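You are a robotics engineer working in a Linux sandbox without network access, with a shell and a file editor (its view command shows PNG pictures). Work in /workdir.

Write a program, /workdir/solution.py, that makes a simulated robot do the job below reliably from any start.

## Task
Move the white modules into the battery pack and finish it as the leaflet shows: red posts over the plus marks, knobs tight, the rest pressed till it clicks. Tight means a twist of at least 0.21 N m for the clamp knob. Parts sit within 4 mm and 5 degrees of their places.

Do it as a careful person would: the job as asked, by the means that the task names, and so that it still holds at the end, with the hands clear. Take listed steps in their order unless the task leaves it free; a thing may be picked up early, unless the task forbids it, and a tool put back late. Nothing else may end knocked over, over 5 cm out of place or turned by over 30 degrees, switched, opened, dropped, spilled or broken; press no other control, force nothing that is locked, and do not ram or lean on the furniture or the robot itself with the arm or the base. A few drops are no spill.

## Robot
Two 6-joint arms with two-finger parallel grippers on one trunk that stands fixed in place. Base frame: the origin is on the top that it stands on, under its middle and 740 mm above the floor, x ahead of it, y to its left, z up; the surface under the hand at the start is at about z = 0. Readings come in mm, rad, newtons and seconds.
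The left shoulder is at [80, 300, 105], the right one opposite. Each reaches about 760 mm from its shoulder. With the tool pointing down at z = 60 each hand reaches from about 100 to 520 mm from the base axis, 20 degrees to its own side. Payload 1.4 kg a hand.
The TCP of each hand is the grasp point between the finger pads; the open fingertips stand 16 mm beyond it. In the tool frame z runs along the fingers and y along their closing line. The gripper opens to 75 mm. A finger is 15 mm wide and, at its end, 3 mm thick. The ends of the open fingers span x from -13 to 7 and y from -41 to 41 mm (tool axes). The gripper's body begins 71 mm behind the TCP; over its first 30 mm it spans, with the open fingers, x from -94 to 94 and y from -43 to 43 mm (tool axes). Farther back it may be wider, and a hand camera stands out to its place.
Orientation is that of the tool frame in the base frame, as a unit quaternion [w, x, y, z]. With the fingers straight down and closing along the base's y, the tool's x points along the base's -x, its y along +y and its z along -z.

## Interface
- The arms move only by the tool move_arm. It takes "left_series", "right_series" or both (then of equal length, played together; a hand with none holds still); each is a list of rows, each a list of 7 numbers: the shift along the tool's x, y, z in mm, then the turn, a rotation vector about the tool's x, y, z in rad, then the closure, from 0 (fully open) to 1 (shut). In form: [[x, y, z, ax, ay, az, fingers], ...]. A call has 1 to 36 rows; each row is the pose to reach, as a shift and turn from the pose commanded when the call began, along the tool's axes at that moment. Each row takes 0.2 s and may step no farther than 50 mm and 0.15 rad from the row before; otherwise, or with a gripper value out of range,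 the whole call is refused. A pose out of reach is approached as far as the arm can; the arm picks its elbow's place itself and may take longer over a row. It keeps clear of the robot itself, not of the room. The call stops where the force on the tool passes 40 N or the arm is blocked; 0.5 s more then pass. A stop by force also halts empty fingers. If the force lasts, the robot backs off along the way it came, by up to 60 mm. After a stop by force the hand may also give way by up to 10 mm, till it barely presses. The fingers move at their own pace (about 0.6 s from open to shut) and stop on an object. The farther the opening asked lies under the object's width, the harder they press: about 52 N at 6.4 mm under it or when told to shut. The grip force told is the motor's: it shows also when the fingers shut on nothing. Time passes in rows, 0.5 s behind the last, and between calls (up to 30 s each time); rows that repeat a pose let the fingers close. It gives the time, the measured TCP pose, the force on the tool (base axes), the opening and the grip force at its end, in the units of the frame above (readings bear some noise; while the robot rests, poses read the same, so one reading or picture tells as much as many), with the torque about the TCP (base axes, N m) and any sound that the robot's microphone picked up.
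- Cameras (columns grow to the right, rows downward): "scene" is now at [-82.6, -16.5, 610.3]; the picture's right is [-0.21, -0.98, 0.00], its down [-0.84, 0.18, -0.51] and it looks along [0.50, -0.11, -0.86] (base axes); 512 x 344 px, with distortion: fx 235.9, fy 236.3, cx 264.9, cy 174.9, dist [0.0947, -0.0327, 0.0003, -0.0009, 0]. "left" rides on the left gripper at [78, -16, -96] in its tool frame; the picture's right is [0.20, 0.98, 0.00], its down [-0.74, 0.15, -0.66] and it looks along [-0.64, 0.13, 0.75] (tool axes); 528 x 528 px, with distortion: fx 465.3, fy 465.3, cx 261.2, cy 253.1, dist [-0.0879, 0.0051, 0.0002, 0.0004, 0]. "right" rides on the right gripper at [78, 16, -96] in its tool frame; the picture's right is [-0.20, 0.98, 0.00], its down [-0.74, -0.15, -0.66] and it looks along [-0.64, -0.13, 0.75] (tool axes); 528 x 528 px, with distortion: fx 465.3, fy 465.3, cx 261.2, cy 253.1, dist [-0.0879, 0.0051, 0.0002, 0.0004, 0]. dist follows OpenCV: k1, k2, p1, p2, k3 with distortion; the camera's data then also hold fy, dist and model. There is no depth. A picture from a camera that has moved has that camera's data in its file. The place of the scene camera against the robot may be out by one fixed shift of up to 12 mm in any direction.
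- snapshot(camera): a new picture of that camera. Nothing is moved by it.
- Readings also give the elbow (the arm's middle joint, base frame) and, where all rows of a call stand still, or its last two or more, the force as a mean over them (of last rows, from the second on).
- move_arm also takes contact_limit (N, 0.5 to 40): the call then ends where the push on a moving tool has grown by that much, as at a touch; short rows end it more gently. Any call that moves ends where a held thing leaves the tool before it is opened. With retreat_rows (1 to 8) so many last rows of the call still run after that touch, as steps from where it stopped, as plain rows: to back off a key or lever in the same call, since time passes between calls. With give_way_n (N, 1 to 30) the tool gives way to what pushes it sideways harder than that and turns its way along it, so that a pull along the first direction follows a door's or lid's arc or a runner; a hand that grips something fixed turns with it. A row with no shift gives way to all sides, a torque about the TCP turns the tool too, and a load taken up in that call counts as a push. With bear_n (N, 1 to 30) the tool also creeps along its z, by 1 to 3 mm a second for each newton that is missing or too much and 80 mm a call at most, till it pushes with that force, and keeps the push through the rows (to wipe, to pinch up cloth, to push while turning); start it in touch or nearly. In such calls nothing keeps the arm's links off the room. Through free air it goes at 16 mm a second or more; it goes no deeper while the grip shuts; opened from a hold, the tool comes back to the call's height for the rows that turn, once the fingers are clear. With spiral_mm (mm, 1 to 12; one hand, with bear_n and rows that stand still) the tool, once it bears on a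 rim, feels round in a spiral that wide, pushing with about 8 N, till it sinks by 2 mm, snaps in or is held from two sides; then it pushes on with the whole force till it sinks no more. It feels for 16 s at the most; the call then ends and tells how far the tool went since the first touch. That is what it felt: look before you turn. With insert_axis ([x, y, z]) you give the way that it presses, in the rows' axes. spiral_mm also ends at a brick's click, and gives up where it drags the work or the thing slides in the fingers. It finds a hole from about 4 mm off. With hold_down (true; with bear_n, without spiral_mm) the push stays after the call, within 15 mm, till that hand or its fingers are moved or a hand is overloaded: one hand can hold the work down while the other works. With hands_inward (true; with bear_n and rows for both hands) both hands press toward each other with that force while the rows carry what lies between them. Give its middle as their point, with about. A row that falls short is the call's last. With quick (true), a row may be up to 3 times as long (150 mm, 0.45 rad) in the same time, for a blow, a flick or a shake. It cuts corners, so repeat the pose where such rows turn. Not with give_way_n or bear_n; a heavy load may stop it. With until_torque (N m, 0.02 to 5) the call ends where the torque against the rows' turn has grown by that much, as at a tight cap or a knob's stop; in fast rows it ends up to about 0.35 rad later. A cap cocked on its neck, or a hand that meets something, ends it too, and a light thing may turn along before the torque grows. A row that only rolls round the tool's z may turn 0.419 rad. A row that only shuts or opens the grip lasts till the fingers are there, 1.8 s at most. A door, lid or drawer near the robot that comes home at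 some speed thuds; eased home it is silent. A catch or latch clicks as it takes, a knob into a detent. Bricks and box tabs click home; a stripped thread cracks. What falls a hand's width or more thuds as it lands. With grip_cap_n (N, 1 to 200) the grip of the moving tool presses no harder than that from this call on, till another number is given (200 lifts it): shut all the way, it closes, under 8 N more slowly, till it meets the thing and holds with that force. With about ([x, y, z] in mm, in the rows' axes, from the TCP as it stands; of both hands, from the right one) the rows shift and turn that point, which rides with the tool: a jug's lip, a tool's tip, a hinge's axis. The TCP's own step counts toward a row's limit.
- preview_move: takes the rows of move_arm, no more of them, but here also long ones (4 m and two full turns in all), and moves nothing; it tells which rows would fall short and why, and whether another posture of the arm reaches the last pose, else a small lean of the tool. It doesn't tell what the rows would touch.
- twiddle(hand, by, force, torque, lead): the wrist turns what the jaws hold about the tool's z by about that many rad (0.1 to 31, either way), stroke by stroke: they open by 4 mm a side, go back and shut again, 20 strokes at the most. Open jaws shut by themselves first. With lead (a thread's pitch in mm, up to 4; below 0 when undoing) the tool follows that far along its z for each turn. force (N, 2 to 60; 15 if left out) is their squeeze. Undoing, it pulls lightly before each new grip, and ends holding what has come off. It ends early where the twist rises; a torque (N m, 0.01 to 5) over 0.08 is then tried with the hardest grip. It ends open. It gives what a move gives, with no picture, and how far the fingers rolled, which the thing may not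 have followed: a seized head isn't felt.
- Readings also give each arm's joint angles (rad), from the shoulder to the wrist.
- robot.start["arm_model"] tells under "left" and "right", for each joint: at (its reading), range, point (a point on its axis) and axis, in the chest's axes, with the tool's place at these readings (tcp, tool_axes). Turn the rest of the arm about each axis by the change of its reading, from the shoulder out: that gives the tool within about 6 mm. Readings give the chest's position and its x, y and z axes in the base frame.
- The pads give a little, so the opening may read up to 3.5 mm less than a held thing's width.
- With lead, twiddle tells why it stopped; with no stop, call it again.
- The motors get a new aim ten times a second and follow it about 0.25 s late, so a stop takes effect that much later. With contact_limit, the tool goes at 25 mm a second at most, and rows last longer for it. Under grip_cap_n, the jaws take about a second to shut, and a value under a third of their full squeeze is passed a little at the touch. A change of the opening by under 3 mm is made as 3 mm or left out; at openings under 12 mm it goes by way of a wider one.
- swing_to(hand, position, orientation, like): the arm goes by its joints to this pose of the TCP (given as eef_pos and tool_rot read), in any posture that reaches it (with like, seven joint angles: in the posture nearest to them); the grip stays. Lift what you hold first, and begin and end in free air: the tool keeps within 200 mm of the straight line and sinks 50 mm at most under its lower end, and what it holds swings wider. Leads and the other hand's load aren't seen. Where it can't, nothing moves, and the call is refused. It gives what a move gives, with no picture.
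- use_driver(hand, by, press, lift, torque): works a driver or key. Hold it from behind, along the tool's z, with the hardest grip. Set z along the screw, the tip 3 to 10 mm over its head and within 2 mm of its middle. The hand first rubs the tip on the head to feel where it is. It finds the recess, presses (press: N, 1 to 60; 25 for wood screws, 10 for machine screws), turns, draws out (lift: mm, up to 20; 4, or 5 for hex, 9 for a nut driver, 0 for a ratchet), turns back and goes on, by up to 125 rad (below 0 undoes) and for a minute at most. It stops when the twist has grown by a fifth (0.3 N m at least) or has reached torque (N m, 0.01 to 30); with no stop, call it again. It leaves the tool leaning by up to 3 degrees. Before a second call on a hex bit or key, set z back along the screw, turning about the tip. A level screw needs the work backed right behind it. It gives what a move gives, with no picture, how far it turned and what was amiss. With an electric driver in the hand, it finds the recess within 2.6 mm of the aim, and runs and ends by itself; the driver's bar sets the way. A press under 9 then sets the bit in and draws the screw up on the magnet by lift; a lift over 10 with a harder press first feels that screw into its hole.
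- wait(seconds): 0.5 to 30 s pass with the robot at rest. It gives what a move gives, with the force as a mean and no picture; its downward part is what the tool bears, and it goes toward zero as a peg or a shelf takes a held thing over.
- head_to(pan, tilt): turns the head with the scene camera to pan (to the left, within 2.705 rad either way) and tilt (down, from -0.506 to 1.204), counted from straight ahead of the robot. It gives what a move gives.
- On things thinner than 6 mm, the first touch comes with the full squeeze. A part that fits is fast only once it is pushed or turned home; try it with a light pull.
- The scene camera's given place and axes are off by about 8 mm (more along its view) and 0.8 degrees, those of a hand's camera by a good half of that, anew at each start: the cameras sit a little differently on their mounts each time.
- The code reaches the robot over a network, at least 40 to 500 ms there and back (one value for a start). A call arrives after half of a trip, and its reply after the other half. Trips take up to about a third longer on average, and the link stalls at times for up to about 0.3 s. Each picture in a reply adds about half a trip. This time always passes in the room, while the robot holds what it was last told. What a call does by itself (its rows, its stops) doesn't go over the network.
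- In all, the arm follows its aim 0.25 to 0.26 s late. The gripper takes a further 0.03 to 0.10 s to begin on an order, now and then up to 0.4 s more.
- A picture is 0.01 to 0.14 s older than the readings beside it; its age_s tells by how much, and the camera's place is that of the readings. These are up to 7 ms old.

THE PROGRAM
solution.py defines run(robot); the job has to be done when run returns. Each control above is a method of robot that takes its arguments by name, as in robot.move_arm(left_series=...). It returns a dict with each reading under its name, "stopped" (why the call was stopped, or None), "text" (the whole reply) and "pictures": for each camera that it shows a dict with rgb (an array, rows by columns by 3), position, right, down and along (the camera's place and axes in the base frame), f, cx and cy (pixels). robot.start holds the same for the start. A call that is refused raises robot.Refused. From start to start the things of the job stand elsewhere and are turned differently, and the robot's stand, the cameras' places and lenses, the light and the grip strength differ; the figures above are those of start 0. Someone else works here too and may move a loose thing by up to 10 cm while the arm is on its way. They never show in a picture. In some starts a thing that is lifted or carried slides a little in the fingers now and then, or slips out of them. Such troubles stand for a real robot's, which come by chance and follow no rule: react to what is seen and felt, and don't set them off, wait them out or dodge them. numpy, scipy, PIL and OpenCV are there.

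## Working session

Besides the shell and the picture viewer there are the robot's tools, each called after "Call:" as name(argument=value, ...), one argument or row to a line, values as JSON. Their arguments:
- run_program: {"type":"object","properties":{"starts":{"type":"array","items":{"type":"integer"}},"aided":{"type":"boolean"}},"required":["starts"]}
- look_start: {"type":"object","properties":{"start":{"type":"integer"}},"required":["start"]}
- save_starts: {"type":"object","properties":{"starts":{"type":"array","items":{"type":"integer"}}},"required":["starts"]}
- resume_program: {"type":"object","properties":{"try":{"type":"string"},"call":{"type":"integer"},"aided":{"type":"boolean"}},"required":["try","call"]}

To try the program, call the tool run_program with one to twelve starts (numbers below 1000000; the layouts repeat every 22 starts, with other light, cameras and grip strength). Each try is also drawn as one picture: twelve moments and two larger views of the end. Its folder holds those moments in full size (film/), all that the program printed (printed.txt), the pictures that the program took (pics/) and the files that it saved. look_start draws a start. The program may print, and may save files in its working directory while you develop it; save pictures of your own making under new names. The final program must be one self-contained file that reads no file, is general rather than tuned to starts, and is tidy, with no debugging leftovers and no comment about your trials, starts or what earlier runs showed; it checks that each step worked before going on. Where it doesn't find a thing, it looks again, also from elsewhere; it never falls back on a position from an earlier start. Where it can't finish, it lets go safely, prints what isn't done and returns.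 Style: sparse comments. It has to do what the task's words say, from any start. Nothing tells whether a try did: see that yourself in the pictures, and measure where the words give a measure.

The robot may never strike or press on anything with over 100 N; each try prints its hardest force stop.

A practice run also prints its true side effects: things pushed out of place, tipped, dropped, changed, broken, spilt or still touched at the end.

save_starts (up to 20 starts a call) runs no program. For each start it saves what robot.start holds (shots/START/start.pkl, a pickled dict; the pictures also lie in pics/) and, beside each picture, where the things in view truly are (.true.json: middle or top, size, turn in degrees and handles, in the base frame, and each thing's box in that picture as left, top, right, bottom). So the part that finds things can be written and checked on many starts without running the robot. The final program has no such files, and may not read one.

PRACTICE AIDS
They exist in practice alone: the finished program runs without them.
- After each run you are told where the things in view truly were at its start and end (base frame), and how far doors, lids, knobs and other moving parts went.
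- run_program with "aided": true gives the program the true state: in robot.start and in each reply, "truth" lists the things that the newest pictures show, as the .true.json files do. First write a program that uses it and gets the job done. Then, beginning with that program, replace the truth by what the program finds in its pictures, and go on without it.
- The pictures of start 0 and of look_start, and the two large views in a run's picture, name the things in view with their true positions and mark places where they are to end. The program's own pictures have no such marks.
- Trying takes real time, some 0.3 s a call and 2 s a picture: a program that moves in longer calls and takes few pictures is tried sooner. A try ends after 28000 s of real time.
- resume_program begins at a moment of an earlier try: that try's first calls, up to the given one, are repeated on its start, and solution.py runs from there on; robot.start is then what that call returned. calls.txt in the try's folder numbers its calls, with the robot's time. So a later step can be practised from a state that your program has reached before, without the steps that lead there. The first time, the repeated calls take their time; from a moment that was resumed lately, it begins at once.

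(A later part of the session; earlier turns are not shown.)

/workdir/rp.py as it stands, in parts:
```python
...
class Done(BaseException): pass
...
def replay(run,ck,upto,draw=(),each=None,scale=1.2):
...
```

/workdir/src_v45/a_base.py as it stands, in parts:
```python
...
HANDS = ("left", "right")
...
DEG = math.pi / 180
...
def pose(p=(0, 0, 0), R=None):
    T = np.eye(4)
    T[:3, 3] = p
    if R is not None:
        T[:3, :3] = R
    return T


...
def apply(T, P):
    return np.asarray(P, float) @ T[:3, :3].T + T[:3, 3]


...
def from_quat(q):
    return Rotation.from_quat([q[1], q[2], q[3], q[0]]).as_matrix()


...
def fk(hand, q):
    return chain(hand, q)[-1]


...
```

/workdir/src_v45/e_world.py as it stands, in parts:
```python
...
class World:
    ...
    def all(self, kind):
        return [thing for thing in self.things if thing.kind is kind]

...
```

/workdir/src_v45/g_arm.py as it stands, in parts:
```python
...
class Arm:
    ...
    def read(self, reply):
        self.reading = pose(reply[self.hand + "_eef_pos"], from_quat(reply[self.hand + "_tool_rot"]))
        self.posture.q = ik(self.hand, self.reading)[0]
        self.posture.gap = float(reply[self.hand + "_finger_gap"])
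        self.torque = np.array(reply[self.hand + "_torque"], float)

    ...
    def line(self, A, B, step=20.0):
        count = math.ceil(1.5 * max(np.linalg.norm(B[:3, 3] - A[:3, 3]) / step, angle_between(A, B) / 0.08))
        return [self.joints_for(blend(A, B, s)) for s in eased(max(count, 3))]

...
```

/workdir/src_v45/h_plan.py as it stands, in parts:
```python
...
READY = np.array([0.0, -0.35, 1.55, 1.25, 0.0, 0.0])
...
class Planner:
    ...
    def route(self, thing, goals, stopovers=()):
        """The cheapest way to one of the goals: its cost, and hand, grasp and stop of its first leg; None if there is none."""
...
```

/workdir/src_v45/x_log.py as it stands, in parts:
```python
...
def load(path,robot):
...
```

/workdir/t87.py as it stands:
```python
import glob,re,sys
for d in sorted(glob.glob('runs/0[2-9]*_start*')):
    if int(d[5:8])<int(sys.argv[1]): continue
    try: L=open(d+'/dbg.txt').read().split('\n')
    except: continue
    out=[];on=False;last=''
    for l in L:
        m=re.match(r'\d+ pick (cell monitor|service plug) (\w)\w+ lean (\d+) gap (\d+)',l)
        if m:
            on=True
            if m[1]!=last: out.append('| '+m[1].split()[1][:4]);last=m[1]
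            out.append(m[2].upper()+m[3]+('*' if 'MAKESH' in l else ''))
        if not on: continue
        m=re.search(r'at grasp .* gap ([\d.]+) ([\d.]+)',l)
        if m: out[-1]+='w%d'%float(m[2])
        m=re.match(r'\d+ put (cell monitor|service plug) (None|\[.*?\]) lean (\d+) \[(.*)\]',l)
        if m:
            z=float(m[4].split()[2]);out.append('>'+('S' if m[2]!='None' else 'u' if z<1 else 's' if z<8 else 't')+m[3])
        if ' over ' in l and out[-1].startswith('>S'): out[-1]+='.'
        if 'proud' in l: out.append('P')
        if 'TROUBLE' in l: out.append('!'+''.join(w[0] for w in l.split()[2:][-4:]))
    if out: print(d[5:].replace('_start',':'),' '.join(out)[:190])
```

```bash
cd /workdir; export OMP_NUM_THREADS=1 OPENBLAS_NUM_THREADS=1; cat > t90.py <<'E'
import sys;B=sys.argv[1:];sys.argv=['x']
exec(open('rp.py').read())
job=load('runs/%s/ck_%s.pkl'%tuple(B[:2]),None);kind=globals()[B[2]];P=job.planner;W=job.world
seats=[s for st in job.steps for s in st if s.kind is kind];t=W.all(kind)[0]
old=cheapest;N=[]
def cheapest(p,q,g):
    r=old(p,q,g);N.append((p.copy(),q.copy(),g,r));return r
t0=time.time();r=job.route(t,seats);print(r and r[0],len(N),time.time()-t0)
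print(t.T.round(2),t.fallen)
for p,q,g,r in N[:3]:
    n=p.shape[1]//2
    print('nodes',p.shape,'first',np.flatnonzero(np.isfinite(p[0])),'goal',np.flatnonzero(np.isfinite(q[1:1+g]).any(0)))
    if len(p)>1+g:
        a=np.isfinite(q[1+g:][:,np.isfinite(p[0])]).any(1);b=np.isfinite(p[1+g:][:,np.isfinite(q[1:1+g]).any(0)]).any(1)
        print('from first',a.sum(),'to goal',b.sum(),(a&b).sum())
E
python t90.py 045_start107 741 MONITOR
```

```text
None 3 1.5355870723724365
[[ -0.98  -0.01  -0.18 194.1 ]
 [ -0.18   0.01   0.98 572.44]
 [ -0.01   1.    -0.01  10.54]
 [  0.     0.     0.     1.  ]] False
nodes (2, 376) first [0 1 2 3 4 5 6 7 8] goal [ 65  92  93  94 104 105 106 117 118 119 120 132 142 143 144 145 159 167 168 169 170 171 172 174 175 176 177 178 179]
nodes (772, 376) first [0 1 2 3 4 5 6 7 8] goal [ 65  92  93  94 104 105 106 117 118 119 120 132 142 143 144 145 159 167 168 169 170 171 172 174 175 176 177 178 179]
from first 0 to goal 139 0
nodes (772, 436) first [  0   1   2   3   4   5   6   7   8 188 189 190 191 192 193 194 195 196 197 198 199 200 201 202 203 204 205 206 207 208 209 210 211 212 213 214 215 216 217] goal [ 65  92  93  94 104 105 106 117 118 119 120 132 142 143 144 145 159 167 168 169 170 171 172 174 175 176 177 178 179]
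from first 0 to goal 139 0
```

```bash
cd /workdir; export OMP_NUM_THREADS=1 OPENBLAS_NUM_THREADS=1; ls runs/045_start107 | head -30; grep -n -i "monitor" runs/045_start107/dbg.txt | head -20; cat pv.py; ls runs/045_start107/pics | tail -20
```

```text
calls.txt
ck_0.pkl
ck_101.pkl
ck_111.pkl
ck_123.pkl
ck_126.pkl
ck_140.pkl
ck_156.pkl
ck_166.pkl
ck_175.pkl
ck_185.pkl
ck_199.pkl
ck_208.pkl
ck_219.pkl
ck_230.pkl
ck_241.pkl
ck_251.pkl
ck_263.pkl
ck_273.pkl
ck_286.pkl
ck_297.pkl
ck_305.pkl
ck_317.pkl
ck_329.pkl
ck_338.pkl
ck_356.pkl
ck_365.pkl
ck_379.pkl
ck_391.pkl
ck_399.pkl
3:34 search ['plug stand', 'service plug', 'module', 'red cap', 'cell monitor', 'black cap', 'clamp knob', 'busbar link'] [   0. -100.    0.]
4:36 search ['plug stand', 'service plug', 'module', 'red cap', 'cell monitor', 'clamp knob', 'busbar link'] [ 250. -170.    0.]
5:38 search ['service plug', 'plug stand', 'module', 'red cap', 'cell monitor', 'busbar link'] [ 290. -290.    0.]
6:40 search ['service plug', 'plug stand', 'module', 'red cap', 'cell monitor', 'busbar link'] [190. -40.   0.]
7:45 search ['service plug', 'plug stand', 'module', 'red cap', 'cell monitor', 'busbar link'] [  0. 140.   0.]
8:47 search ['service plug', 'plug stand', 'module', 'red cap', 'cell monitor'] [520. -50.   0.]
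9:50 search ['service plug', 'module', 'plug stand', 'cell monitor'] [120. 510.   0.]
11:52 search ['service plug', 'plug stand', 'cell monitor'] [190. 730.   0.]
285:743 TROUBLE no cell monitor was found within reach
287:745 TROUBLE no cell monitor was found within reach
289:747 TROUBLE no cell monitor was found within reach
291:749 TROUBLE no cell monitor was found within reach
import sys,cv2,numpy as np,os,glob
# pv.py RUNDIR-suffix a b [cols scale]
d='runs/'+sys.argv[1];a,b=int(sys.argv[2]),int(sys.argv[3])
cols=int(sys.argv[4]) if len(sys.argv)>4 else 3;scale=float(sys.argv[5]) if len(sys.argv)>5 else 0.8
P=sorted(glob.glob(d+'/pics/*.png'),key=lambda p:int(os.path.basename(p).split('_')[0]))
C=[int(l.split()[0]) for l in open(d+'/calls.txt') if 'snapshot' in l]
n=min(len(P),len(C));name=dict(zip(P[-n:],C[-n:]));P=[p for p in P if a<=name.get(p,-1)<=b]
ims=[]
for f in P:
    im=cv2.imread(f)
    if im.shape[0]==im.shape[1]: im=im[::-1,::-1].copy()
    im=(255*(im/255)**0.8).astype(np.uint8)
    im=cv2.resize(im,None,fx=scale,fy=scale,interpolation=cv2.INTER_CUBIC if scale>1 else cv2.INTER_AREA)
    cv2.putText(im,'%d %s'%(name[f],os.path.basename(f)[:-4]),(3,14),0,0.5,(0,255,255),1)
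    ims.append(im)
H=max(i.shape[0] for i in ims);W=max(i.shape[1] for i in ims)
ims=[cv2.copyMakeBorder(i,0,H-i.shape[0],0,W-i.shape[1],cv2.BORDER_CONSTANT) for i in ims]
while len(ims)%cols: ims.append(np.zeros_like(ims[0]))
cv2.imwrite('v/m.png',np.vstack([np.hstack(ims[i:i+cols]) for i in range(0,len(ims),cols)]))
781_left.json
781_left.png
783_left.json
783_left.png
786_left.json
786_left.png
790_left.json
790_left.png
792_left.json
792_left.png
800_left.json
800_left.png
802_left.json
802_left.png
804_left.json
804_left.png
806_left.json
806_left.png
808_left.json
808_left.png
```

```bash
cd /workdir; export OMP_NUM_THREADS=1 OPENBLAS_NUM_THREADS=1; python pv.py 045_start107 741 750 2 1.0; sed -n 1,16p runs/045_start107/dbg.txt; tail -8 runs/045_start107/dbg.txt
```

```text
0 ---
31 leaflet [array([470., 288.,   0.])]
34 search ['plug stand', 'service plug', 'module', 'red cap', 'cell monitor', 'black cap', 'clamp knob', 'busbar link'] [   0. -100.    0.]
36 search ['plug stand', 'service plug', 'module', 'red cap', 'cell monitor', 'clamp knob', 'busbar link'] [ 250. -170.    0.]
38 search ['service plug', 'plug stand', 'module', 'red cap', 'cell monitor', 'busbar link'] [ 290. -290.    0.]
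40 search ['service plug', 'plug stand', 'module', 'red cap', 'cell monitor', 'busbar link'] [190. -40.   0.]
45 search ['service plug', 'plug stand', 'module', 'red cap', 'cell monitor', 'busbar link'] [  0. 140.   0.]
47 search ['service plug', 'plug stand', 'module', 'red cap', 'cell monitor'] [520. -50.   0.]
50 search ['service plug', 'module', 'plug stand', 'cell monitor'] [120. 510.   0.]
52 stand votes -0.04
52 search ['service plug', 'plug stand', 'cell monitor'] [190. 730.   0.]
52 ---
52 costs [11.7, 0.0, 0.0, 0.0]
52 pick module left lean 0 gap 70 [123.9 503.   -0.1] 
61 at grasp [1.2 -0.7 0.8 | 0.3 -0.0 -0.1] gap 49.9 50
63 ---
741 ---
743 TROUBLE no cell monitor was found within reach
743 ---
745 TROUBLE no cell monitor was found within reach
745 ---
747 TROUBLE no cell monitor was found within reach
747 ---
749 TROUBLE no cell monitor was found within reach
```

View /workdir/v/m.png

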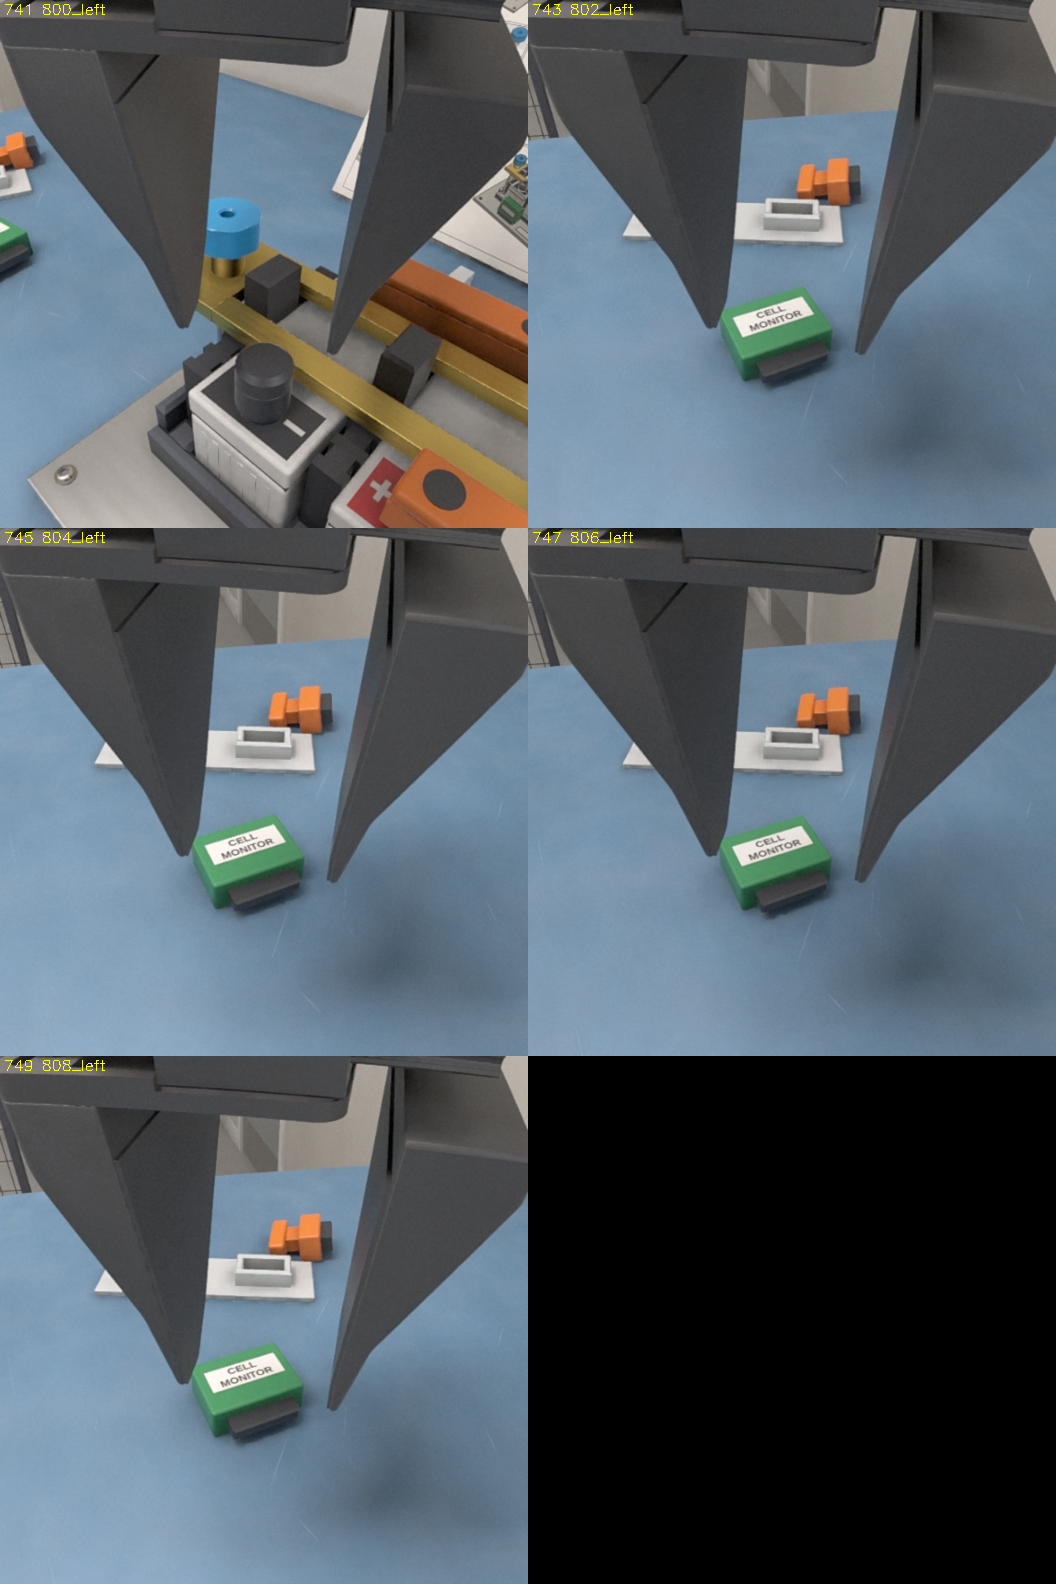

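```bash
cd /workdir; export OMP_NUM_THREADS=1 OPENBLAS_NUM_THREADS=1; python t87.py 34 | cut -c1-330; cat src/d_view.py | sed -n 1,95p
```

```text
034:47 | moni L40*w56 >t41 R42w56 >S49.... P | plug L8w42 >t0 R42w42 >S48. !fats >t41 L48w42 >S41.
034:48 | moni L46w56 >s41 !dngi >s42 !dngi >u42 L0w56 >S0. | plug L36w47 >S55.
034:51 | moni L1w56 >t1 L36w56 >u55 L0w56 >S1. | plug L44w42 >t41 L48w42 >u42 L0w16 >S2.
034:52 | moni L6w56 >t6 L42w56 >S43. | plug L1w42 >t0 L42w42 >S45.
034:53 | moni L30*w56 >t30 L36w56 >S57. | plug L2w42 >t6 R42w42 >S46. !fats >t42 L43w42 >t37 L42w42 >S45. P
035:59 | moni L1w56 >t0 L36w56 >s56 L8w21 >S9. !wfwr !wfwr !wfwr !wfwr
035:62 | moni L0w56 >t0 R42w56 >S46.... | plug L2w42 >t6 L48w42 >s41 L30w16 >S31....
035:68 | moni L41w56 >u49 !aihu L0w21 >S1. | plug L4w42 >t0 L36w47 >S55.. P P !siip L4w16 >S0.
035:80 | moni L40*w56 >u49 L0w21 >S0. | plug L46w42 >u41 L0w16 >S0.
036:101 | moni L45w56 >u41 L0w21 >S0. | plug L23w42 >t24 R42w42 >S47.
036:103 | moni L1w56 >t0 L36w56 >s54 L8w21 >S8. | plug L40*w42 >t47 R48 !rtsp L4w42 >t7 L48 !rtsp L4w42 >t7 L36 !rtsp L5w42 >t6 R48w42 >u40 L0w16 >S0.
036:89 | moni L42w56 >S41.. | plug L10w42 >t9 R48 !rtsp L3w42 >t7 R48 !rtsp L4w42 >t7 R48w42 >t38 R48w42 >u41 R0w16 >S1.
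036:94 | moni L41w56 >t41 L36w56 >s57 L0w56 >u0 L0w21 >S1. | plug L3w42 >t7 L36 !rtsp L1w42 >t11 L48 !rtsp L9w42 >t1 L36 !aihu L4w42 >t6 L36 !rtsp L5w42 >t6 L48w42 >u41 L0w16 >S1.
036:98 | moni L36w56 >s56 L12w56 >s12 L16w21 >S17. | plug L29w42 >t30 L48 !rtsp L4w42 >t7 L48 !rtsp L10w42 >t1 L48 !rtsp L10w42 >t1 L48 !rtsp L4w42 >t5 L48w42 >s40 L10w16 >S10.
037:10 | moni L42w56 >s50 L0w56 >S1 !fd L42w56 >s39 L0w56 >S0.......... !dngi >s1 L18w56 >S16. | plug L30w42 >t20 L38w47 >s61 !fd L48 !nwiw L45w47 >s56 L10w16 >S10.
037:26 | moni L46w56 >s42 !fd L42w56 >s44 L0w21 >S0. | plug L36w47 >S55..
037:30 | moni R0w56 >t0 !fd L1w56 >t1 L42w56 >S47 !lats >s54 L6w56 >S6. | plug L44w42 >S43 !fd L44w42 >S45.......... P
037:38 | moni L42w56 >u49 !fd L37w56 >s54 L0w21 >S1. | plug L45w47 >S49.
039:104 | moni L42w56 >t40 !sitf >u38 L0w21 >S1. | plug L46w47 >S53.
039:106 | moni L1w56 >t0 L36 !lats L37 !lats L37 !lats L1w56 >t1 L36 !rtcm L36 !rtcm L42w56 >S45... P | plug L3w42 >t1 L46w47 >s53 L30w16 >S30...
039:108 | moni L36w56 >S56. | plug L10w42 >t2 L50w42 >S48.
039:109 | moni L1w56 >t1 L36w56 >s56 L12w56 >S12. | plug L38*w47 >t37 L40 !rtsp L37w47 >t35 L36 !lats L37 !lats L11w42 >t11 L40w47 >S60. P
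039:110 | moni L30w56 >t33 L36w56 >u55 R0w21 >S1. | plug L44w47 >s43 L20w16 >S20.......
045:111 | moni L42*w56 >S47. | plug L14w42 >t9 R46 !rats R46w47 >u53 !tltt !wfwr !wfwr !wfwr !wfwr
045:112 | moni L42w56 >u49 L0w21 >S1. | plug L2w42 >t1 L40w47 >S61......... !sitf >t31 L36w47 >t34 L36w47 >t35 L36w47 >t35 L36w47 >t35 L36w47 >t34 L36w47 >t34 L36w47 >t34 L36w47 >t35 L36w47 >t34 L36
045:113 | moni L40*w56 >t41 R42w56 >S48.... P | plug L47w47 >S46.
045:114 | moni L46w56 >s42 L0w21 >S1. | plug L35w47 >S57.
045:115 | moni L36w56 >s55 L0w21 >S1. | plug L1w42 >t2 L50w42 >S49 !sitf >t48 !sitf >s44 L10w16 >S11. P P !siip R3w16 >S1.


# Pictures, and the edges that a shape shows in them.

TABLE_RGB = np.array([94.0, 125.0, 155.0])


def lookup(img, uv):
    uv = np.asarray(uv, np.float32)
    grid = uv.reshape(-1, 2)
    pad = -len(grid) % 256
    grid = np.vstack([grid, np.zeros((pad + 256 * (not len(grid)), 2), np.float32)]).reshape(-1, 256, 2)
    out = cv2.remap(img, grid, None, cv2.INTER_LINEAR, borderMode=cv2.BORDER_REPLICATE)
    return out.reshape(-1, *img.shape[2:])[:uv.size // 2].reshape(*uv.shape[:-1], *img.shape[2:])


def table_colour(rgb):
    """The median colour of the blue top and the share of the picture that it fills."""
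    c = rgb[::4, ::4].reshape(-1, 3).astype(float) + 10
    u, v = np.log(c[:, 0] / c[:, 1]), np.log(c[:, 2] / c[:, 1])
    blue = (v - u > 0.3) & (u > -0.75) & (u < -0.08) & (v > 0.05) & (c[:, 1] > 55)
    return (np.median(c[blue], axis=0) - 10, blue.mean()) if blue.sum() > 50 else (TABLE_RGB, 0.0)


class View:
    def __init__(self, picture, table=None):
        rgb = np.ascontiguousarray(picture["rgb"], np.uint8)
        self.h, self.w = rgb.shape[:2]
        self.f = np.array([picture["f"], picture.get("fy", picture["f"])], float)
        self.c = np.array([picture["cx"], picture["cy"]], float)
        self.K = np.array([[self.f[0], 0, self.c[0]], [0, self.f[1], self.c[1]], [0, 0, 1]])
        dist = np.asarray(picture.get("dist", np.zeros(5)), float)
        mx, my = cv2.initUndistortRectifyMap(self.K, dist, None, self.K, (self.w, self.h), cv2.CV_32FC1)
        self.valid = ((mx > 1) & (my > 1) & (mx < self.w - 2) & (my < self.h - 2)).astype(np.float32)
        self.valid[[0, 1, -2, -1]] = self.valid[:, [0, 1, -2, -1]] = 0
        gain = (TABLE_RGB / (table_colour(rgb)[0] if table is None else table)).astype(np.float32)
        self.rgb = cv2.remap(rgb.astype(np.float32), mx, my, cv2.INTER_CUBIC, borderMode=cv2.BORDER_REPLICATE) * gain
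        c = np.maximum(cv2.GaussianBlur(self.rgb, (0, 0), 0.6), 0) + 10
        u, v = np.log(c[..., 0] / c[..., 1]), np.log(c[..., 2] / c[..., 1])
        burnt = cv2.remap(rgb.min(2), mx, my, cv2.INTER_LINEAR) > 235
        self.glare = 0.7 * (cv2.remap(rgb[..., :2].min(2), mx, my, cv2.INTER_LINEAR) > 225).astype(np.float32)
        self.hue, self.sat = np.degrees(np.arctan2(v, u)), np.where(burnt, 0, np.hypot(u, v))
        self.light = np.log(c.mean(2) / (TABLE_RGB.mean() + 10))
        axes = np.column_stack([picture["right"], picture["down"], picture["along"]])
        left, _, right = np.linalg.svd(axes)
        self.told = pose(picture["position"], left @ right)
        self.maps = {}

    def like(self, colour):
        """How well each pixel fits a colour, from 0 to 1."""
        colour = COLOUR_NAMES[colour] if not isinstance(colour, str) else colour
        if colour not in self.maps:
            hue, spread, s0, s1, l0, l1 = COLOURS[colour]
            s1 = s1 + 0.5 * np.clip(0.7 - np.exp(self.light), 0, 0.25) * (colour == "dark")
            off = np.maximum(np.abs((self.hue - hue + 180) % 360 - 180) - spread, 0) / 7
            pale = np.maximum(np.maximum(s0 - self.sat, self.sat - s1), 0) / (0.035 + 0.15 * s0)
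            dim = np.maximum(np.maximum(math.log(l0 + 0.01) - self.light, self.light - math.log(l1)), 0) / 0.18
            self.maps[colour] = np.exp(-0.5 * (off ** 2 + pale ** 2 + dim ** 2)).astype(np.float32)
        return self.maps[colour]

    def likes(self, colours, uv):
        out = np.ones(uv.shape[:-1], np.float32)
        for c in np.unique(colours):
            if c != ANY:
                out[colours == c] = lookup(np.maximum(self.like(c), self.glare) if c in METALS else self.like(c), uv[colours == c])
        return out

    def project(self, P):
        return P[..., :2] / np.maximum(P[..., 2:], 1.0) * self.f + self.c

    def rays(self, uv):
        uv = np.asarray(uv, float)
        return np.concatenate([(uv - self.c) / self.f, np.ones(uv.shape[:-1] + (1,))], -1)

    def on_level(self, camera, uv, z):
        d = self.rays(uv) @ camera[:3, :3].T
        return camera[:3, 3] + d * ((z - camera[2, 3]) / np.minimum(d[..., 2:], -0.02))


def cast(rays, camera, scene):
    """Inverse depth, colour and index of what rays (camera's frame) hit in scene, a list of (shape, pose)."""
    near = np.maximum(-(rays @ camera[2, :3]) / max(camera[2, 3], 1.0), 0)
    colour = np.where(near > 1 / 1100, TABLE, ANY)
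    which = np.full(len(rays), -1)
    lengths = np.linalg.norm(rays, axis=1)
    for k, (shape, T) in enumerate(scene):
        M = inv(T) @ camera
        to = (shape.middle - M[:3, 3]) @ M[:3, :3]
        gap = to @ to - shape.radius ** 2
        rows = np.flatnonzero(rays @ to > math.sqrt(gap) * lengths) if gap > 0 else np.arange(len(rays))
        if len(rows):
            w, solid = shape.cast(M[:3, 3], rays[rows] @ M[:3, :3].T)
            hit = w > near[rows]
            rows = rows[hit]
            near[rows], colour[rows], which[rows] = w[hit], shape.colours[solid[hit]], k
```

```bash
cd /workdir; cat src/e_world.py; cat rp.py
```

```text
# What is believed about the arms' errors, the cameras and the things: one Kalman filter.

TOLD_MOUNT = {"left": pose((78.3, -16.15, -95.4), rot((-0.5997, -0.4876, 1.3035))),
              "right": pose((78.1, 16.2, -97.9), rot((-0.5147, -0.6328, 1.6893)))}
OFFSET, FLEX, PLAY, BASE, SLACK, MOUNT = (slice(6 * k, 6 * k + 6) for k in range(6))
ARM_MEAN = np.concatenate([np.zeros(6), np.array([0, 0.04, -0.04, 0.42, 0.55, 0]) * DEG,
                           np.array([-0.18, -0.05, 0, -0.07, -0.13, -0.09]) * DEG, spread((0, 0, -1.3), (0, -1, 0)), np.zeros(12)])
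ARM_SD = np.concatenate([np.array([0.7, 0.7, 0.7, 2.4, 1.6, 3.2]) * DEG, np.array([0, 0.05, 0.06, 0.15, 0.15, 0]) * DEG,
                         np.full(6, 0.06 * DEG), spread((9, 4, 2.5), (0.4, 0.5, 0)), spread(0.35, 0.09), spread(3.5, 0.3)])
ON_TABLE = spread((60, 60, 0.15), (0.1, 0.1, 15))
LYING = spread((60, 60, 0.8), (2.5, 2.5, 15))
PERCHED = spread((8, 8, 5), 9)


class Thing:
    def __init__(self, kind, T, at):
        self.kind, self.shape, self.T, self.at = kind, kind.shape, T, at
        self.hand, self.width = None, 0.0
        self.loose, self.fallen, self.dropped = kind.mass > 0, False, False
        self.support = self.setbacks = self.unseen = self.votes = 0

    def __repr__(self):
        return self.kind.name


class Posture:
    """An arm as it is read: its joints, the way each moved last, the finger gap and the force that it exerts."""

    def __init__(self, hand):
        self.hand, self.q, self.way, self.gap, self.push = hand, np.zeros(6), np.zeros(6), 75.0, np.zeros(6)
        self.held = None
        self.seen_at = None

    def weight(self, frames):
        torque = own_weight(frames)
        if self.held:
            centre = apply(frames[-1] @ self.held.T, self.held.shape.middle)
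            torque = torque + torque_of(frames, centre, np.array([0, 0, -9.81 * self.held.kind.mass]))
        return torque


class World:
    def __init__(self):
        self.arms = {hand: Posture(hand) for hand in HANDS}
        self.at = {"left": slice(0, 36), "right": slice(36, 72), "scene": slice(72, 78)}
        self.x = np.concatenate([ARM_MEAN, ARM_MEAN, np.zeros(6)])
        self.x[self.at["right"]][MOUNT][2] = 2.5
        self.P = np.diag(np.concatenate([ARM_SD, ARM_SD, spread(10, 0.7)]) ** 2)
        self.head, self.things, self.spare = None, [], []
        self.rng = np.random.default_rng(0)

    def all(self, kind):
        return [thing for thing in self.things if thing.kind is kind]

    def add(self, kind, T, sd, like=None):
        if not self.spare:
            self.spare.append(slice(len(self.P), len(self.P) + 6))
            self.P = np.pad(self.P, (0, 6))
        thing = Thing(kind, T, self.spare.pop())
        self.things.append(thing)
        self.define(thing, T, sd, like)
        return thing

    def remove(self, thing):
        self.things.remove(thing)
        self.spare.append(thing.at)

    def define(self, thing, T, sd, like=None):
        """Sets a thing's pose anew; like, a pose and its derivatives, is what it stands or hangs on."""
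        thing.T = T
        J = np.zeros((6, len(self.P)))
        if like is not None:
            J[:, :like[1].shape[1]] = lever(T[:3, 3] - like[0][:3, 3]) @ like[1]
        JP = J @ self.P
        self.P[thing.at], self.P[:, thing.at] = JP, JP.T
        self.P[thing.at, thing.at] = JP @ J.T + np.diag(sd ** 2)

    def loosen(self, at, sd, arm=np.zeros(3)):
        self.P[at, at] += lever(arm) @ np.diag(sd ** 2) @ lever(arm).T

    def shake(self, things, shift):
        """Allows for things having slid by that much on the table, all together."""
        J = np.zeros((len(self.P), 6))
        for thing in things:
            J[thing.at] = lever(thing.T[:3, 3] - things[0].T[:3, 3]) * spread((shift, shift, 0), (0, 0, shift / 4))
        self.P += J @ J.T

    def attach(self, thing, hand, grasp):
        """Hands a thing over to the fingers, which centre it and square it up as they shut."""
        (T, JT), (W, JW) = self.tool(hand, True), self.place(thing)
        kept = np.array([1, 0, 1, 0, 1, 0])
        off = kept * difference(inv(T) @ W @ grasp.T, np.eye(4))
        J = kept[:, None] * (both_turned(T).T @ (lever(T[:3, 3] - W[:3, 3]) @ JW - JT))
        thing.hand, thing.width, self.arms[hand].held = hand, grasp.width, thing
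        thing.setbacks = thing.unseen = 0
        self.define(thing, nudged(np.eye(4), off) @ inv(grasp.T), np.zeros(6), (np.eye(4), J))
        self.loosen(thing.at, spread((0.6, 0.4, 0.6), (0.7, 1.5, 0.7)), thing.T[:3, 3])

    def detach(self, thing, T, sd, like):
        self.arms[thing.hand].held, thing.hand = None, None
        self.define(thing, T, sd, like)

    def arm_pose(self, hand, q, way, derivatives=False):
        x, arm = self.x[self.at[hand]], self.arms[hand]
        weight = arm.weight(chain(hand, q)) - arm.push
        frames = chain(hand, q + x[OFFSET] + x[FLEX] * weight + x[PLAY] * way)
        foot = pose(arm_foot(hand))
        base = nudged(foot, x[BASE]) @ inv(foot)
        T = nudged(base @ frames[-1], x[SLACK])
        if not derivatives:
            return T
        J, joints = np.zeros((6, len(self.P))), both_turned(base) @ jacobian(frames)
        J[:, self.at[hand]][:, :30] = np.hstack([joints, joints * weight, joints * way, lever(T[:3, 3] - foot[:3, 3]), np.eye(6)])
        return T, J

    def tool(self, hand, derivatives=False):
        return self.arm_pose(hand, self.arms[hand].q, self.arms[hand].way, derivatives)

    def joints_for(self, hand, T, way):
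        """The readings at which the tool truly stands at T."""
        q = within_limits(self.rough_joints(hand, T)[0])
        for _ in range(2):
            q = reach(hand, T @ inv(self.arm_pose(hand, q, way)) @ fk(hand, q))
        return q

    def rough_joints(self, hand, tools):
        """Roughly the readings for one or many poses of the tool, and how far they stay inside the arm's limits."""
        x, foot = self.x[self.at[hand]], pose(arm_foot(hand))
        return ik(hand, foot @ inv(nudged(foot, x[BASE])) @ tools, x[OFFSET])

    def links(self, hand, q):
        return chain(hand, q + self.x[self.at[hand]][OFFSET])

    def riding(self, hand, local, at):
        T, J = self.tool(hand, True)
        J = lever(T[:3, :3] @ local[:3, 3]) @ J
        J[:, at] += both_turned(T)
        return T @ local, J

    def mount(self, hand):
        return nudged(TOLD_MOUNT[hand], self.x[self.at[hand]][MOUNT])

    def camera(self, eye):
        if eye in HANDS:
            return self.riding(eye, self.mount(eye), slice(self.at[eye].stop - 6, self.at[eye].stop))
        J = np.zeros((6, len(self.P)))
        J[:, self.at[eye]] = np.eye(6)
        return nudged(self.head, self.x[self.at[eye]]), J

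    def place(self, thing):
        if thing.hand:
            return self.riding(thing.hand, thing.T, thing.at)
        J = np.zeros((6, len(self.P)))
        J[:, thing.at] = np.eye(6)
        return thing.T, J

    def where(self, thing):
        return self.tool(thing.hand) @ thing.T if thing.hand else thing.T

    def robot_parts(self, eye=None):
        parts = [(TRUNK, np.eye(4))]
        for hand, arm in self.arms.items():
            parts.append((gripper_shape(round(arm.gap, 1)), self.tool(hand)))
            if hand != eye:
                parts += list(zip(LINKS, self.links(hand, arm.q)))
        return parts

    def scene(self, eye):
        return [(thing.shape, self.where(thing)) for thing in self.things] + self.robot_parts(eye)

    def aim(self, eye, view):
        """Takes in where a camera stood for a picture."""
        if eye in HANDS:
            arm = self.arms[eye]
            arm.q = ik(eye, view.told @ inv(TOLD_MOUNT[eye]))[0]
            moved = 9.0 if arm.seen_at is None else np.abs(arm.q - arm.seen_at).max()
            keep, arm.seen_at = math.exp(-moved / 0.5 - 0.1 * (moved > 0.002)), arm.q
            at = slice(self.at[eye].start + SLACK.start, self.at[eye].start + SLACK.stop)
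            self.x[at] *= keep
            self.P[at] *= keep
            self.P[:, at] *= keep
            self.loosen(at, ARM_SD[SLACK] * math.sqrt(1 - keep ** 2))
        else:
            if self.head is not None:
                self.loosen(self.at[eye], spread(8, 0.7) * angle_between(self.head, view.told))
            self.head = view.told

    def state(self):
        return self.x.copy(), [thing.T for thing in self.things]

    def set_state(self, state, change=None):
        self.x = state[0].copy() if change is None else state[0] + change[:len(self.x)]
        for thing, T in zip(self.things, state[1]):
            thing.T = T if change is None else nudged(T, change[thing.at])

    def relative(self, eye, thing):
        """The pose of a thing (None: the eye's own gripper) in a camera's frame, and its derivatives."""
        C, JC = self.camera(eye)
        T, JT = self.place(thing) if thing else self.tool(eye, True)
        return C, inv(C) @ T, both_turned(C).T @ (JT - lever(T[:3, 3] - C[:3, 3]) @ JC)

    def sweep(self, view, edges, M, S):
        """The best change of pose M, of covariance S, by the colours beside the edges."""
        Q = apply(M, edges.points)
        values, vectors = np.linalg.eigh(S)
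        L = vectors * np.sqrt(np.maximum(values, 0))
        moves = L[:3].T + np.cross(L[3:].T, (Q - M[:3, 3])[:, None])
        B = (moves[..., :2] - moves[..., 2:] * (Q[:, :2] / Q[:, 2:])[:, None]) * view.f / Q[:, None, 2:]
        values, vectors = np.linalg.eigh(np.einsum("nji,nki->jk", B, B) / len(B))
        pixels = np.sqrt(np.maximum(values, 1e-9))
        if pixels.max() < 1.8 or edges.telling.sum() < 6:
            return np.zeros(6), min(pixels.max(), 6.0)
        B = np.einsum("nji,jk->nik", B, vectors).astype(np.float32)
        guesses = self.rng.normal(size=(int(np.clip(20 * np.prod(np.maximum(1, pixels / 2.5)), 150, 5000)), 6)) * 1.3
        guesses[0] = 0
        size = np.clip(0.12 * np.ptp(edges.uv, axis=0).min(), 1.5, 4.5)
        for gap, jitter in ((size, 3.0), (min(size, 3.0), 1.5), (min(size, 2.5), 0.0)):
            uv = edges.uv[:, None].astype(np.float32) + (B @ guesses.T.astype(np.float32)).transpose(0, 2, 1)
            best = guesses[np.argsort(0.004 * np.sum(guesses ** 2, axis=1) - edges.agreement(view, uv, gap))[:20]]
            guesses = np.vstack([best, np.repeat(best, 15, 0) + self.rng.normal(size=(300, 6)) * np.minimum(jitter / pixels, 0.5)])
        return L @ vectors @ best[0], 2.5

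    def best_fit(self, eye, view, thing, doubts, arm):
        """Fits a thing under ever wider doubts, of which a wider one has to do clearly better; gives whether it fits."""
        state, P = self.state(), self.P
        best = (0.2, state, P)
        for level, doubt in enumerate(doubts):
            self.set_state(state)
            self.P = P.copy()
            self.loosen(thing.at, doubt, arm)
            merit = (self.fit(eye, view, thing, least=0.27, gate=45) or 0) - 0.11 * level
            best = max(best, (merit, self.state(), self.P), key=lambda option: option[0])
            if best[0] > 0.66 - 0.22 * level:
                break
        self.set_state(best[1])
        self.P = best[2]
        self.last_merit = best[0] #dbg
        return best[2] is not P

    def fit(self, eye, view, thing, near=None, least=0.36, gate=30.0):
        """Fits a thing's edges in a picture; if the least share of them fits, takes the result in and gives its merit."""
        start, change = self.state(), np.zeros(len(self.P))
        index = self.things.index(thing) if thing else len(self.things) + 1 + (eye == "right") * (1 + len(LINKS))
        floor = np.diag((spread(0.12, 0.08) if eye in HANDS else spread(1.5, 0.8)) ** 2)
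        C, M, H = self.relative(eye, thing)
        S = H @ self.P @ H.T + floor
        edges = Edges(view, C, self.scene(eye), index, step=5 if eye in HANDS else 2.5, most=220)
        if len(edges) < 8:
            return None
        searched = S
        if near is not None:
            N = both_turned(C).T @ np.diag(near ** -2.0) @ both_turned(C)
            searched = np.linalg.inv(np.linalg.inv(S) + N)
        offset, doubt = self.sweep(view, edges, M, searched)
        for sigma in (doubt, 1.2, 0.7) if doubt > 1.5 else (1.3, 0.7):
            pull = np.linalg.solve(S, offset)
            change = self.P @ H.T @ pull
            self.set_state(start, change)
            C, M, H = self.relative(eye, thing)
            S, base = H @ self.P @ H.T + floor, H @ change
            edges = Edges(view, C, self.scene(eye), index, step=3.5 if eye in HANDS else 2, most=500)
            if len(edges) < 8:
                self.set_state(start)
                return None
            edges.search(view, math.ceil(2 * sigma + 1.5))
            offset = base + floor @ pull
            for wide in (1.5, 1, 1):
                moved = nudged(M, offset - base)
                Q, r, w = edges.errors(view, moved, wide * sigma)
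                if thing is None:
                    w = w * (edges.points[:, 2] > -42) * edges.telling
                J = edges.jacobian(view, Q, moved[:3, 3])
                weighted = J.T * w * min(1, edges.length / 25) / (0.3 + 0.3 * sigma) ** 2
                A = weighted @ J
                offset = S @ np.linalg.solve(np.eye(6) + A @ S, A @ offset + weighted @ r)
        pull = np.linalg.solve(S, offset)
        faint = min(0.3, (0.4 * edges.telling.sum() + 4) / ((~edges.telling).sum() + 1))
        counted = np.where(edges.telling, 1.0, faint) * (True if thing else edges.points[:, 2] > -42)
        share = float(counted @ w / (counted.sum() + 2))
        self.last_fit = dict(edges=edges, w=w, M=moved, surprise=float(pull @ offset), share=share) #dbg
        if share < least or pull @ offset > gate:
            self.set_state(start)
            return None
        PH = self.P @ H.T
        self.set_state(start, PH @ pull)
        self.P -= PH @ np.linalg.solve(np.eye(6) + A @ S, A) @ PH.T
        self.P = (self.P + self.P.T) / 2
        return share - 0.004 * pull @ offset
# rp.py RUN ck upto [calls to draw]: replays logged replies through the present code
import sys,os
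exec(open('devw.py').read())
class Done(BaseException): pass
class Replay:
    class Refused(Exception): pass
    def __init__(s,d,n,upto):
        s.d=d;s.calls=pickle.load(open(d+'/log.pkl','rb'))[1];s.upto=upto
        s.start={'pictures':{h:loadpic(d+'/pics/000_%s.png'%h) for h in HANDS}} if os.path.exists(d+'/pics/000_left.png') else None
        C=[l.split() for l in open(d+'/calls.txt') if l.split()[0].isdigit()]
        s.base=int(C[-1][0])-len(s.calls);s.n=n
        P=sorted(glob.glob(d+'/pics/*.png'),key=lambda p:int(os.path.basename(p).split('_')[0]))
        S=[s.base+i+1 for i,c in enumerate(s.calls) if c[0]=='snapshot'];s.pics=dict(zip(S,P[-len(S):]))
    def __getattr__(s,name):
        if name.startswith('__'): raise AttributeError(name)
        def f(**kw):
            s.hook(s.n)
            if s.n>=s.upto: raise Done()
            c=s.calls[s.n-s.base];s.n+=1
            if c[0]!=name: print('DIVERGED at',s.n,c[0],name);raise Done()
            r=dict(c[2])
            if name=='snapshot': r['pictures']={c[1]['camera']:loadpic(s.pics[s.n])};s.last=(s.n,c[1]['camera'])
            return r
        return f
def replay(run,ck,upto,draw=(),each=None,scale=1.2):
    d='runs/'+run;R=Replay(d,ck,upto);R.last=(0,None);job=load(d+'/ck_%d.pkl'%ck,R);ims=[]
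    take=job.eyes.view_of
    def view_of(eye,p): R.view=take(eye,p);return R.view
    job.eyes.view_of=view_of
    def hook(n):
        if each: each(n,job,R)
        if R.last[0]==n and n in draw:
            im=overlay(job.world,R.last[1],R.view,scale);cv2.putText(im,str(n),(3,14),0,0.5,(0,255,255),1);ims.append(im)
    R.hook=hook
    globals()['dbg']=lambda *a:print(R.n,*a)
    try: job.work()
    except Done: pass
    if ims: tile(ims,min(len(ims),2 if scale>1 else 3))
    return job
if sys.argv[0]=='rp.py':
    def each(n,job,R):
        c=R.calls[n-R.base-1];hand=next((h for h in HANDS if h+'_series' in c[1]),None)
        if hand: T=job.world.tool(hand);print(n,hand,len(c[1][hand+'_series']),'tool',T[:3,3],'z',T[:3,2]*10,'F',c[2][hand+'_contact_force'],'gap',c[2][hand+'_finger_gap'],'q',job.world.arms[hand].q/DEG)
        else: print(n,c[0])
    job=replay(sys.argv[1],int(sys.argv[2]),int(sys.argv[3]),[int(a) for a in sys.argv[4:]],each)
```

```bash
cd /workdir; export OMP_NUM_THREADS=1 OPENBLAS_NUM_THREADS=1; cat ed.py; cat > t91.py <<'E'
import sys;B=sys.argv[1:];sys.argv=['x']
exec(open('rp.py').read())
H=[]
for d in sorted(glob.glob('runs/039_*')+glob.glob('runs/045_*')):
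    calls=pickle.load(open(d+'/log.pkl','rb'))[1];line=[]
    for i,(a,b) in enumerate(zip(calls,calls[1:])):
        for h in HANDS:
            rows=b[1].get(h+'_series')
            if rows and rows[0][6]==1 and len(rows)>8 and 5<a[2][h+'_finger_gap']<60:
                T=pose(a[2][h+'_eef_pos'],from_quat(a[2][h+'_tool_rot']));z=apply(T,np.array(rows)[:,:3])[:,2];H+=list(z)
                if z.max()>220: line.append('%d:w%d z%d n%d'%(i+2,a[2][h+'_finger_gap'],z.max(),(z>200).sum()))
    print(d,line)
print(np.percentile(H,[50,75,90,95,99]),len(H))
E
python t91.py
```

```text
import glob
class F:
    def __init__(s,key): s.p=glob.glob('/workdir/src/%s*.py'%key)[0];s.s=open(s.p).read()
    def rep(s,a,b,n=1):
        assert s.s.count(a)>=1,('missing',a)
        assert n==0 or s.s.count(a)==n,('count',s.s.count(a),a)
        s.s=s.s.replace(a,b);return s.save()
    def between(s,a,b,new):
        i=s.s.index(a);j=s.s.index(b,i) if b else len(s.s);s.s=s.s[:i]+new+s.s[j:];return s.save()
    def save(s): open(s.p,'w').write(s.s);return sTraceback (most recent call last):
  File "/workdir/t91.py", line 9, in <module>
    if rows and rows[0][6]==1 and len(rows)>8 and 5<a[2][h+'_finger_gap']<60:
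                                                    ~~~~^^^^^^^^^^^^^^^^^
KeyError: 'left_finger_gap'
```

```bash
cd /workdir; export OMP_NUM_THREADS=1 OPENBLAS_NUM_THREADS=1; cat > t91.py <<'E'
import sys;B=sys.argv[1:];sys.argv=['x']
exec(open('rp.py').read())
H=[]
for d in sorted(sum((glob.glob('runs/%s*'%b) for b in B),[])):
    calls=pickle.load(open(d+'/log.pkl','rb'))[1];line=[];last=None
    for i,b in enumerate(calls):
        for h in HANDS:
            rows=b[1].get(h+'_series')
            if last and rows and rows[0][6]==1 and len(rows)>8 and 5<last[h+'_finger_gap']<60:
                T=pose(last[h+'_eef_pos'],from_quat(last[h+'_tool_rot']));z=apply(T,np.array(rows)[:,:3])[:,2];H+=list(z)
                if z.max()>220: line.append('%d:w%d z%d n%d'%(i+1,last[h+'_finger_gap'],z.max(),(z>200).sum()))
        if 'left_finger_gap' in b[2]: last=b[2]
    print(d,line)
print(np.percentile(H,[50,75,90,95,99]),len(H))
E
python t91.py 039 045
```

```text
runs/039_start104 ['224:w12 z230 n11', '269:w12 z230 n13', '595:w19 z330 n31', '786:w19 z309 n29', '787:w19 z275 n6', '938:w55 z222 n28', '984:w47 z237 n30', '985:w47 z239 n12']
runs/039_start105 ['156:w49 z304 n21']
runs/039_start106 ['730:w55 z236 n12']
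runs/039_start108 ['665:w55 z226 n11', '706:w41 z329 n24', '707:w41 z327 n35']
runs/039_start109 ['173:w12 z227 n15', '195:w12 z227 n11', '215:w12 z232 n12', '731:w55 z223 n31', '732:w55 z228 n10']
runs/039_start110 ['127:w49 z282 n31', '144:w49 z338 n32', '145:w49 z223 n1', '577:w19 z289 n31']
runs/045_start107 ['274:w12 z223 n9', '339:w53 z321 n27', '340:w53 z299 n16', '366:w28 z278 n19', '661:w19 z286 n17']
runs/045_start111 ['147:w52 z329 n28', '148:w52 z252 n3', '652:w57 z319 n30', '653:w57 z325 n11', '700:w47 z306 n25', '701:w47 z318 n20']
runs/045_start112 ['147:w49 z318 n22', '215:w12 z224 n14']
runs/045_start113 ['673:w18 z221 n10', '700:w55 z243 n23', '721:w55 z321 n30', '782:w47 z248 n12', '783:w47 z248 n10']
runs/045_start114 ['109:w49 z333 n27', '110:w49 z326 n14', '348:w27 z285 n16', '597:w18 z293 n21', '598:w18 z315 n23', '690:w47 z240 n16']
runs/045_start115 ['593:w18 z282 n31', '725:w41 z221 n10']
[119.26 154.26 189.   207.14 304.18] 19724
```

```bash
cd /workdir; export OMP_NUM_THREADS=1 OPENBLAS_NUM_THREADS=1; cat > t92.py <<'E'
import sys;B=sys.argv[1:];sys.argv=['x']
exec(open('rp.py').read())
import copy
CASES=[('039_start104',595),('039_start104',786),('039_start105',156),('039_start108',706),('039_start110',127),('039_start110',144),('039_start110',577),('045_start107',339),('045_start107',366),('045_start107',661),('045_start111',147),('045_start111',652),('045_start111',700),('045_start112',147),('045_start113',721),('045_start114',109),('045_start114',348),('045_start114',597),('045_start115',593)]
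out=[]
for run,call in CASES:
    cks=sorted(int(p.split('_')[-1][:-4]) for p in glob.glob('runs/%s/ck_*.pkl'%run) if 'end' not in p)
    ck=max(c for c in cks if c<call);old=Planner.path;got=[]
    def path(s,hand,goal):
        if s.world.arms[hand].held and not got: got.append(1);out.append((run,call,copy.deepcopy(s),hand,goal));raise Done()
        return old(s,hand,goal)
    Planner.path=path
    import io,contextlib
    with contextlib.redirect_stdout(io.StringIO()): replay(run,ck,call+1)
    Planner.path=old
for run,call,P,hand,goal in out:
    q=P.world.arms[hand].q;t0=time.time()
    try: rows=P.path(hand,goal);z=[fk(hand,r)[2,3] for r in rows];print(run,call,hand,P.world.arms[hand].held,(q/DEG).round(),(goal/DEG).round(),'z %.0f %.0f max %.0f n %d'%(z[0],z[-1],max(z),len(z)),'%.1fs'%(time.time()-t0))
    except NoWay as e: print(run,call,e)
print(fk('left',READY))
E
python t92.py
```

```text
039_start104 595 left busbar link [-73.   7. 116.  57.   1. -47.] [ -7.  14.  90.  76.  -0. -99.] z 57 122 max 323 n 42 0.7s
039_start104 786 right busbar link [ -3.   5. 120.  75. -26.  55.] [ 36.  24.  92.  21. -46. -34.] z 93 118 max 296 n 49 1.0s
039_start105 156 right module [80. 32. 74. 66.  5. 46.] [41. 20. 85. 66.  5. 40.] z 85 102 max 301 n 29 0.5s
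039_start108 706 left service plug [ -4.  -5. 135.  56. -51. -94.] [-84.  19. 116.  38. -48. 101.] z 53 70 max 318 n 83 0.8s
039_start110 127 left module [-19.  57.  43.  51. -42. -47.] [-80.  -3. 130.   2.   8.   7.] z 70 82 max 235 n 40 0.3s
039_start110 144 left module [-19.  56.  44.  49. -41. -44.] [-80.  -3. 130.   2.   8.   7.] z 74 83 max 289 n 43 0.4s
039_start110 577 right busbar link [-19.  54.  46.  55.   7.  16.] [ 91. -22. 140.  49.  26.  62.] z 53 49 max 292 n 41 0.3s
045_start107 339 left clamp frame [-10.  20.  98.  70. -15. -93.] [-15. -15. 116.  76.  15.  76.] z 58 126 max 314 n 61 0.7s
045_start107 366 left clamp knob [-99.  40.  64.  78.   1.  36.] [ -37.    5.   95.   84.    1. -101.] z 66 144 max 278 n 44 0.6s
045_start107 661 left busbar link [-107.  -28.  140.   53.  -10.  -25.] [-71.  10. 110.  44.   7.  23.] z 66 50 max 281 n 30 0.2s
045_start111 147 left module [-23.  53.  41.  70. -35. -59.] [-84.  22.  92.  37. -27. -39.] z 86 79 max 298 n 50 0.5s
045_start111 652 left cell monitor [-34.  25.  99.  19. -14. -17.] [-83.  28.  99.  47. -45. 105.] z 58 76 max 320 n 55 0.3s
045_start111 700 right service plug [ 89. -15. 144.  28.  39.  51.] [-67.   6. 134.  55. -52.  80.] z 41 83 max 308 n 70 0.6s
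045_start112 147 left module [24. 50. 61. 24. 10. 10.] [  3. -28. 146.  14.   1.   2.] z 57 85 max 312 n 32 0.3s
045_start113 721 right cell monitor [ 69. -13. 142.   8. -15. -13.] [ 85.  40.  79.  56.  47. -91.] z 58 86 max 313 n 42 1.1s
045_start114 109 left module [  3.  14. 105.  75.  -0.   1.] [-68.  15.  97.  68. -10. 112.] z 81 93 max 323 n 61 1.1s
045_start114 348 right clamp knob [-39.  47.  51.  70.  -3. -12.] [86. 22. 89. 69. 10. 91.] z 68 74 max 270 n 42 1.7s
045_start114 597 right red cap [ -9.  -3. 136.  71.  -9.  17.] [ 75. -13. 123.  76.  22. -75.] z 52 123 max 305 n 68 0.6s
045_start115 593 right red cap [ -5.  44.  68.  31. -25. -33.] [108. -27. 146.  47.  44.  70.] z 67 53 max 285 n 40 0.7s
[[ -0.77   0.     0.64 315.45]
 [  0.     1.     0.   300.  ]
 [ -0.64   0.    -0.77 284.55]
 [  0.     0.     0.     1.  ]]
```

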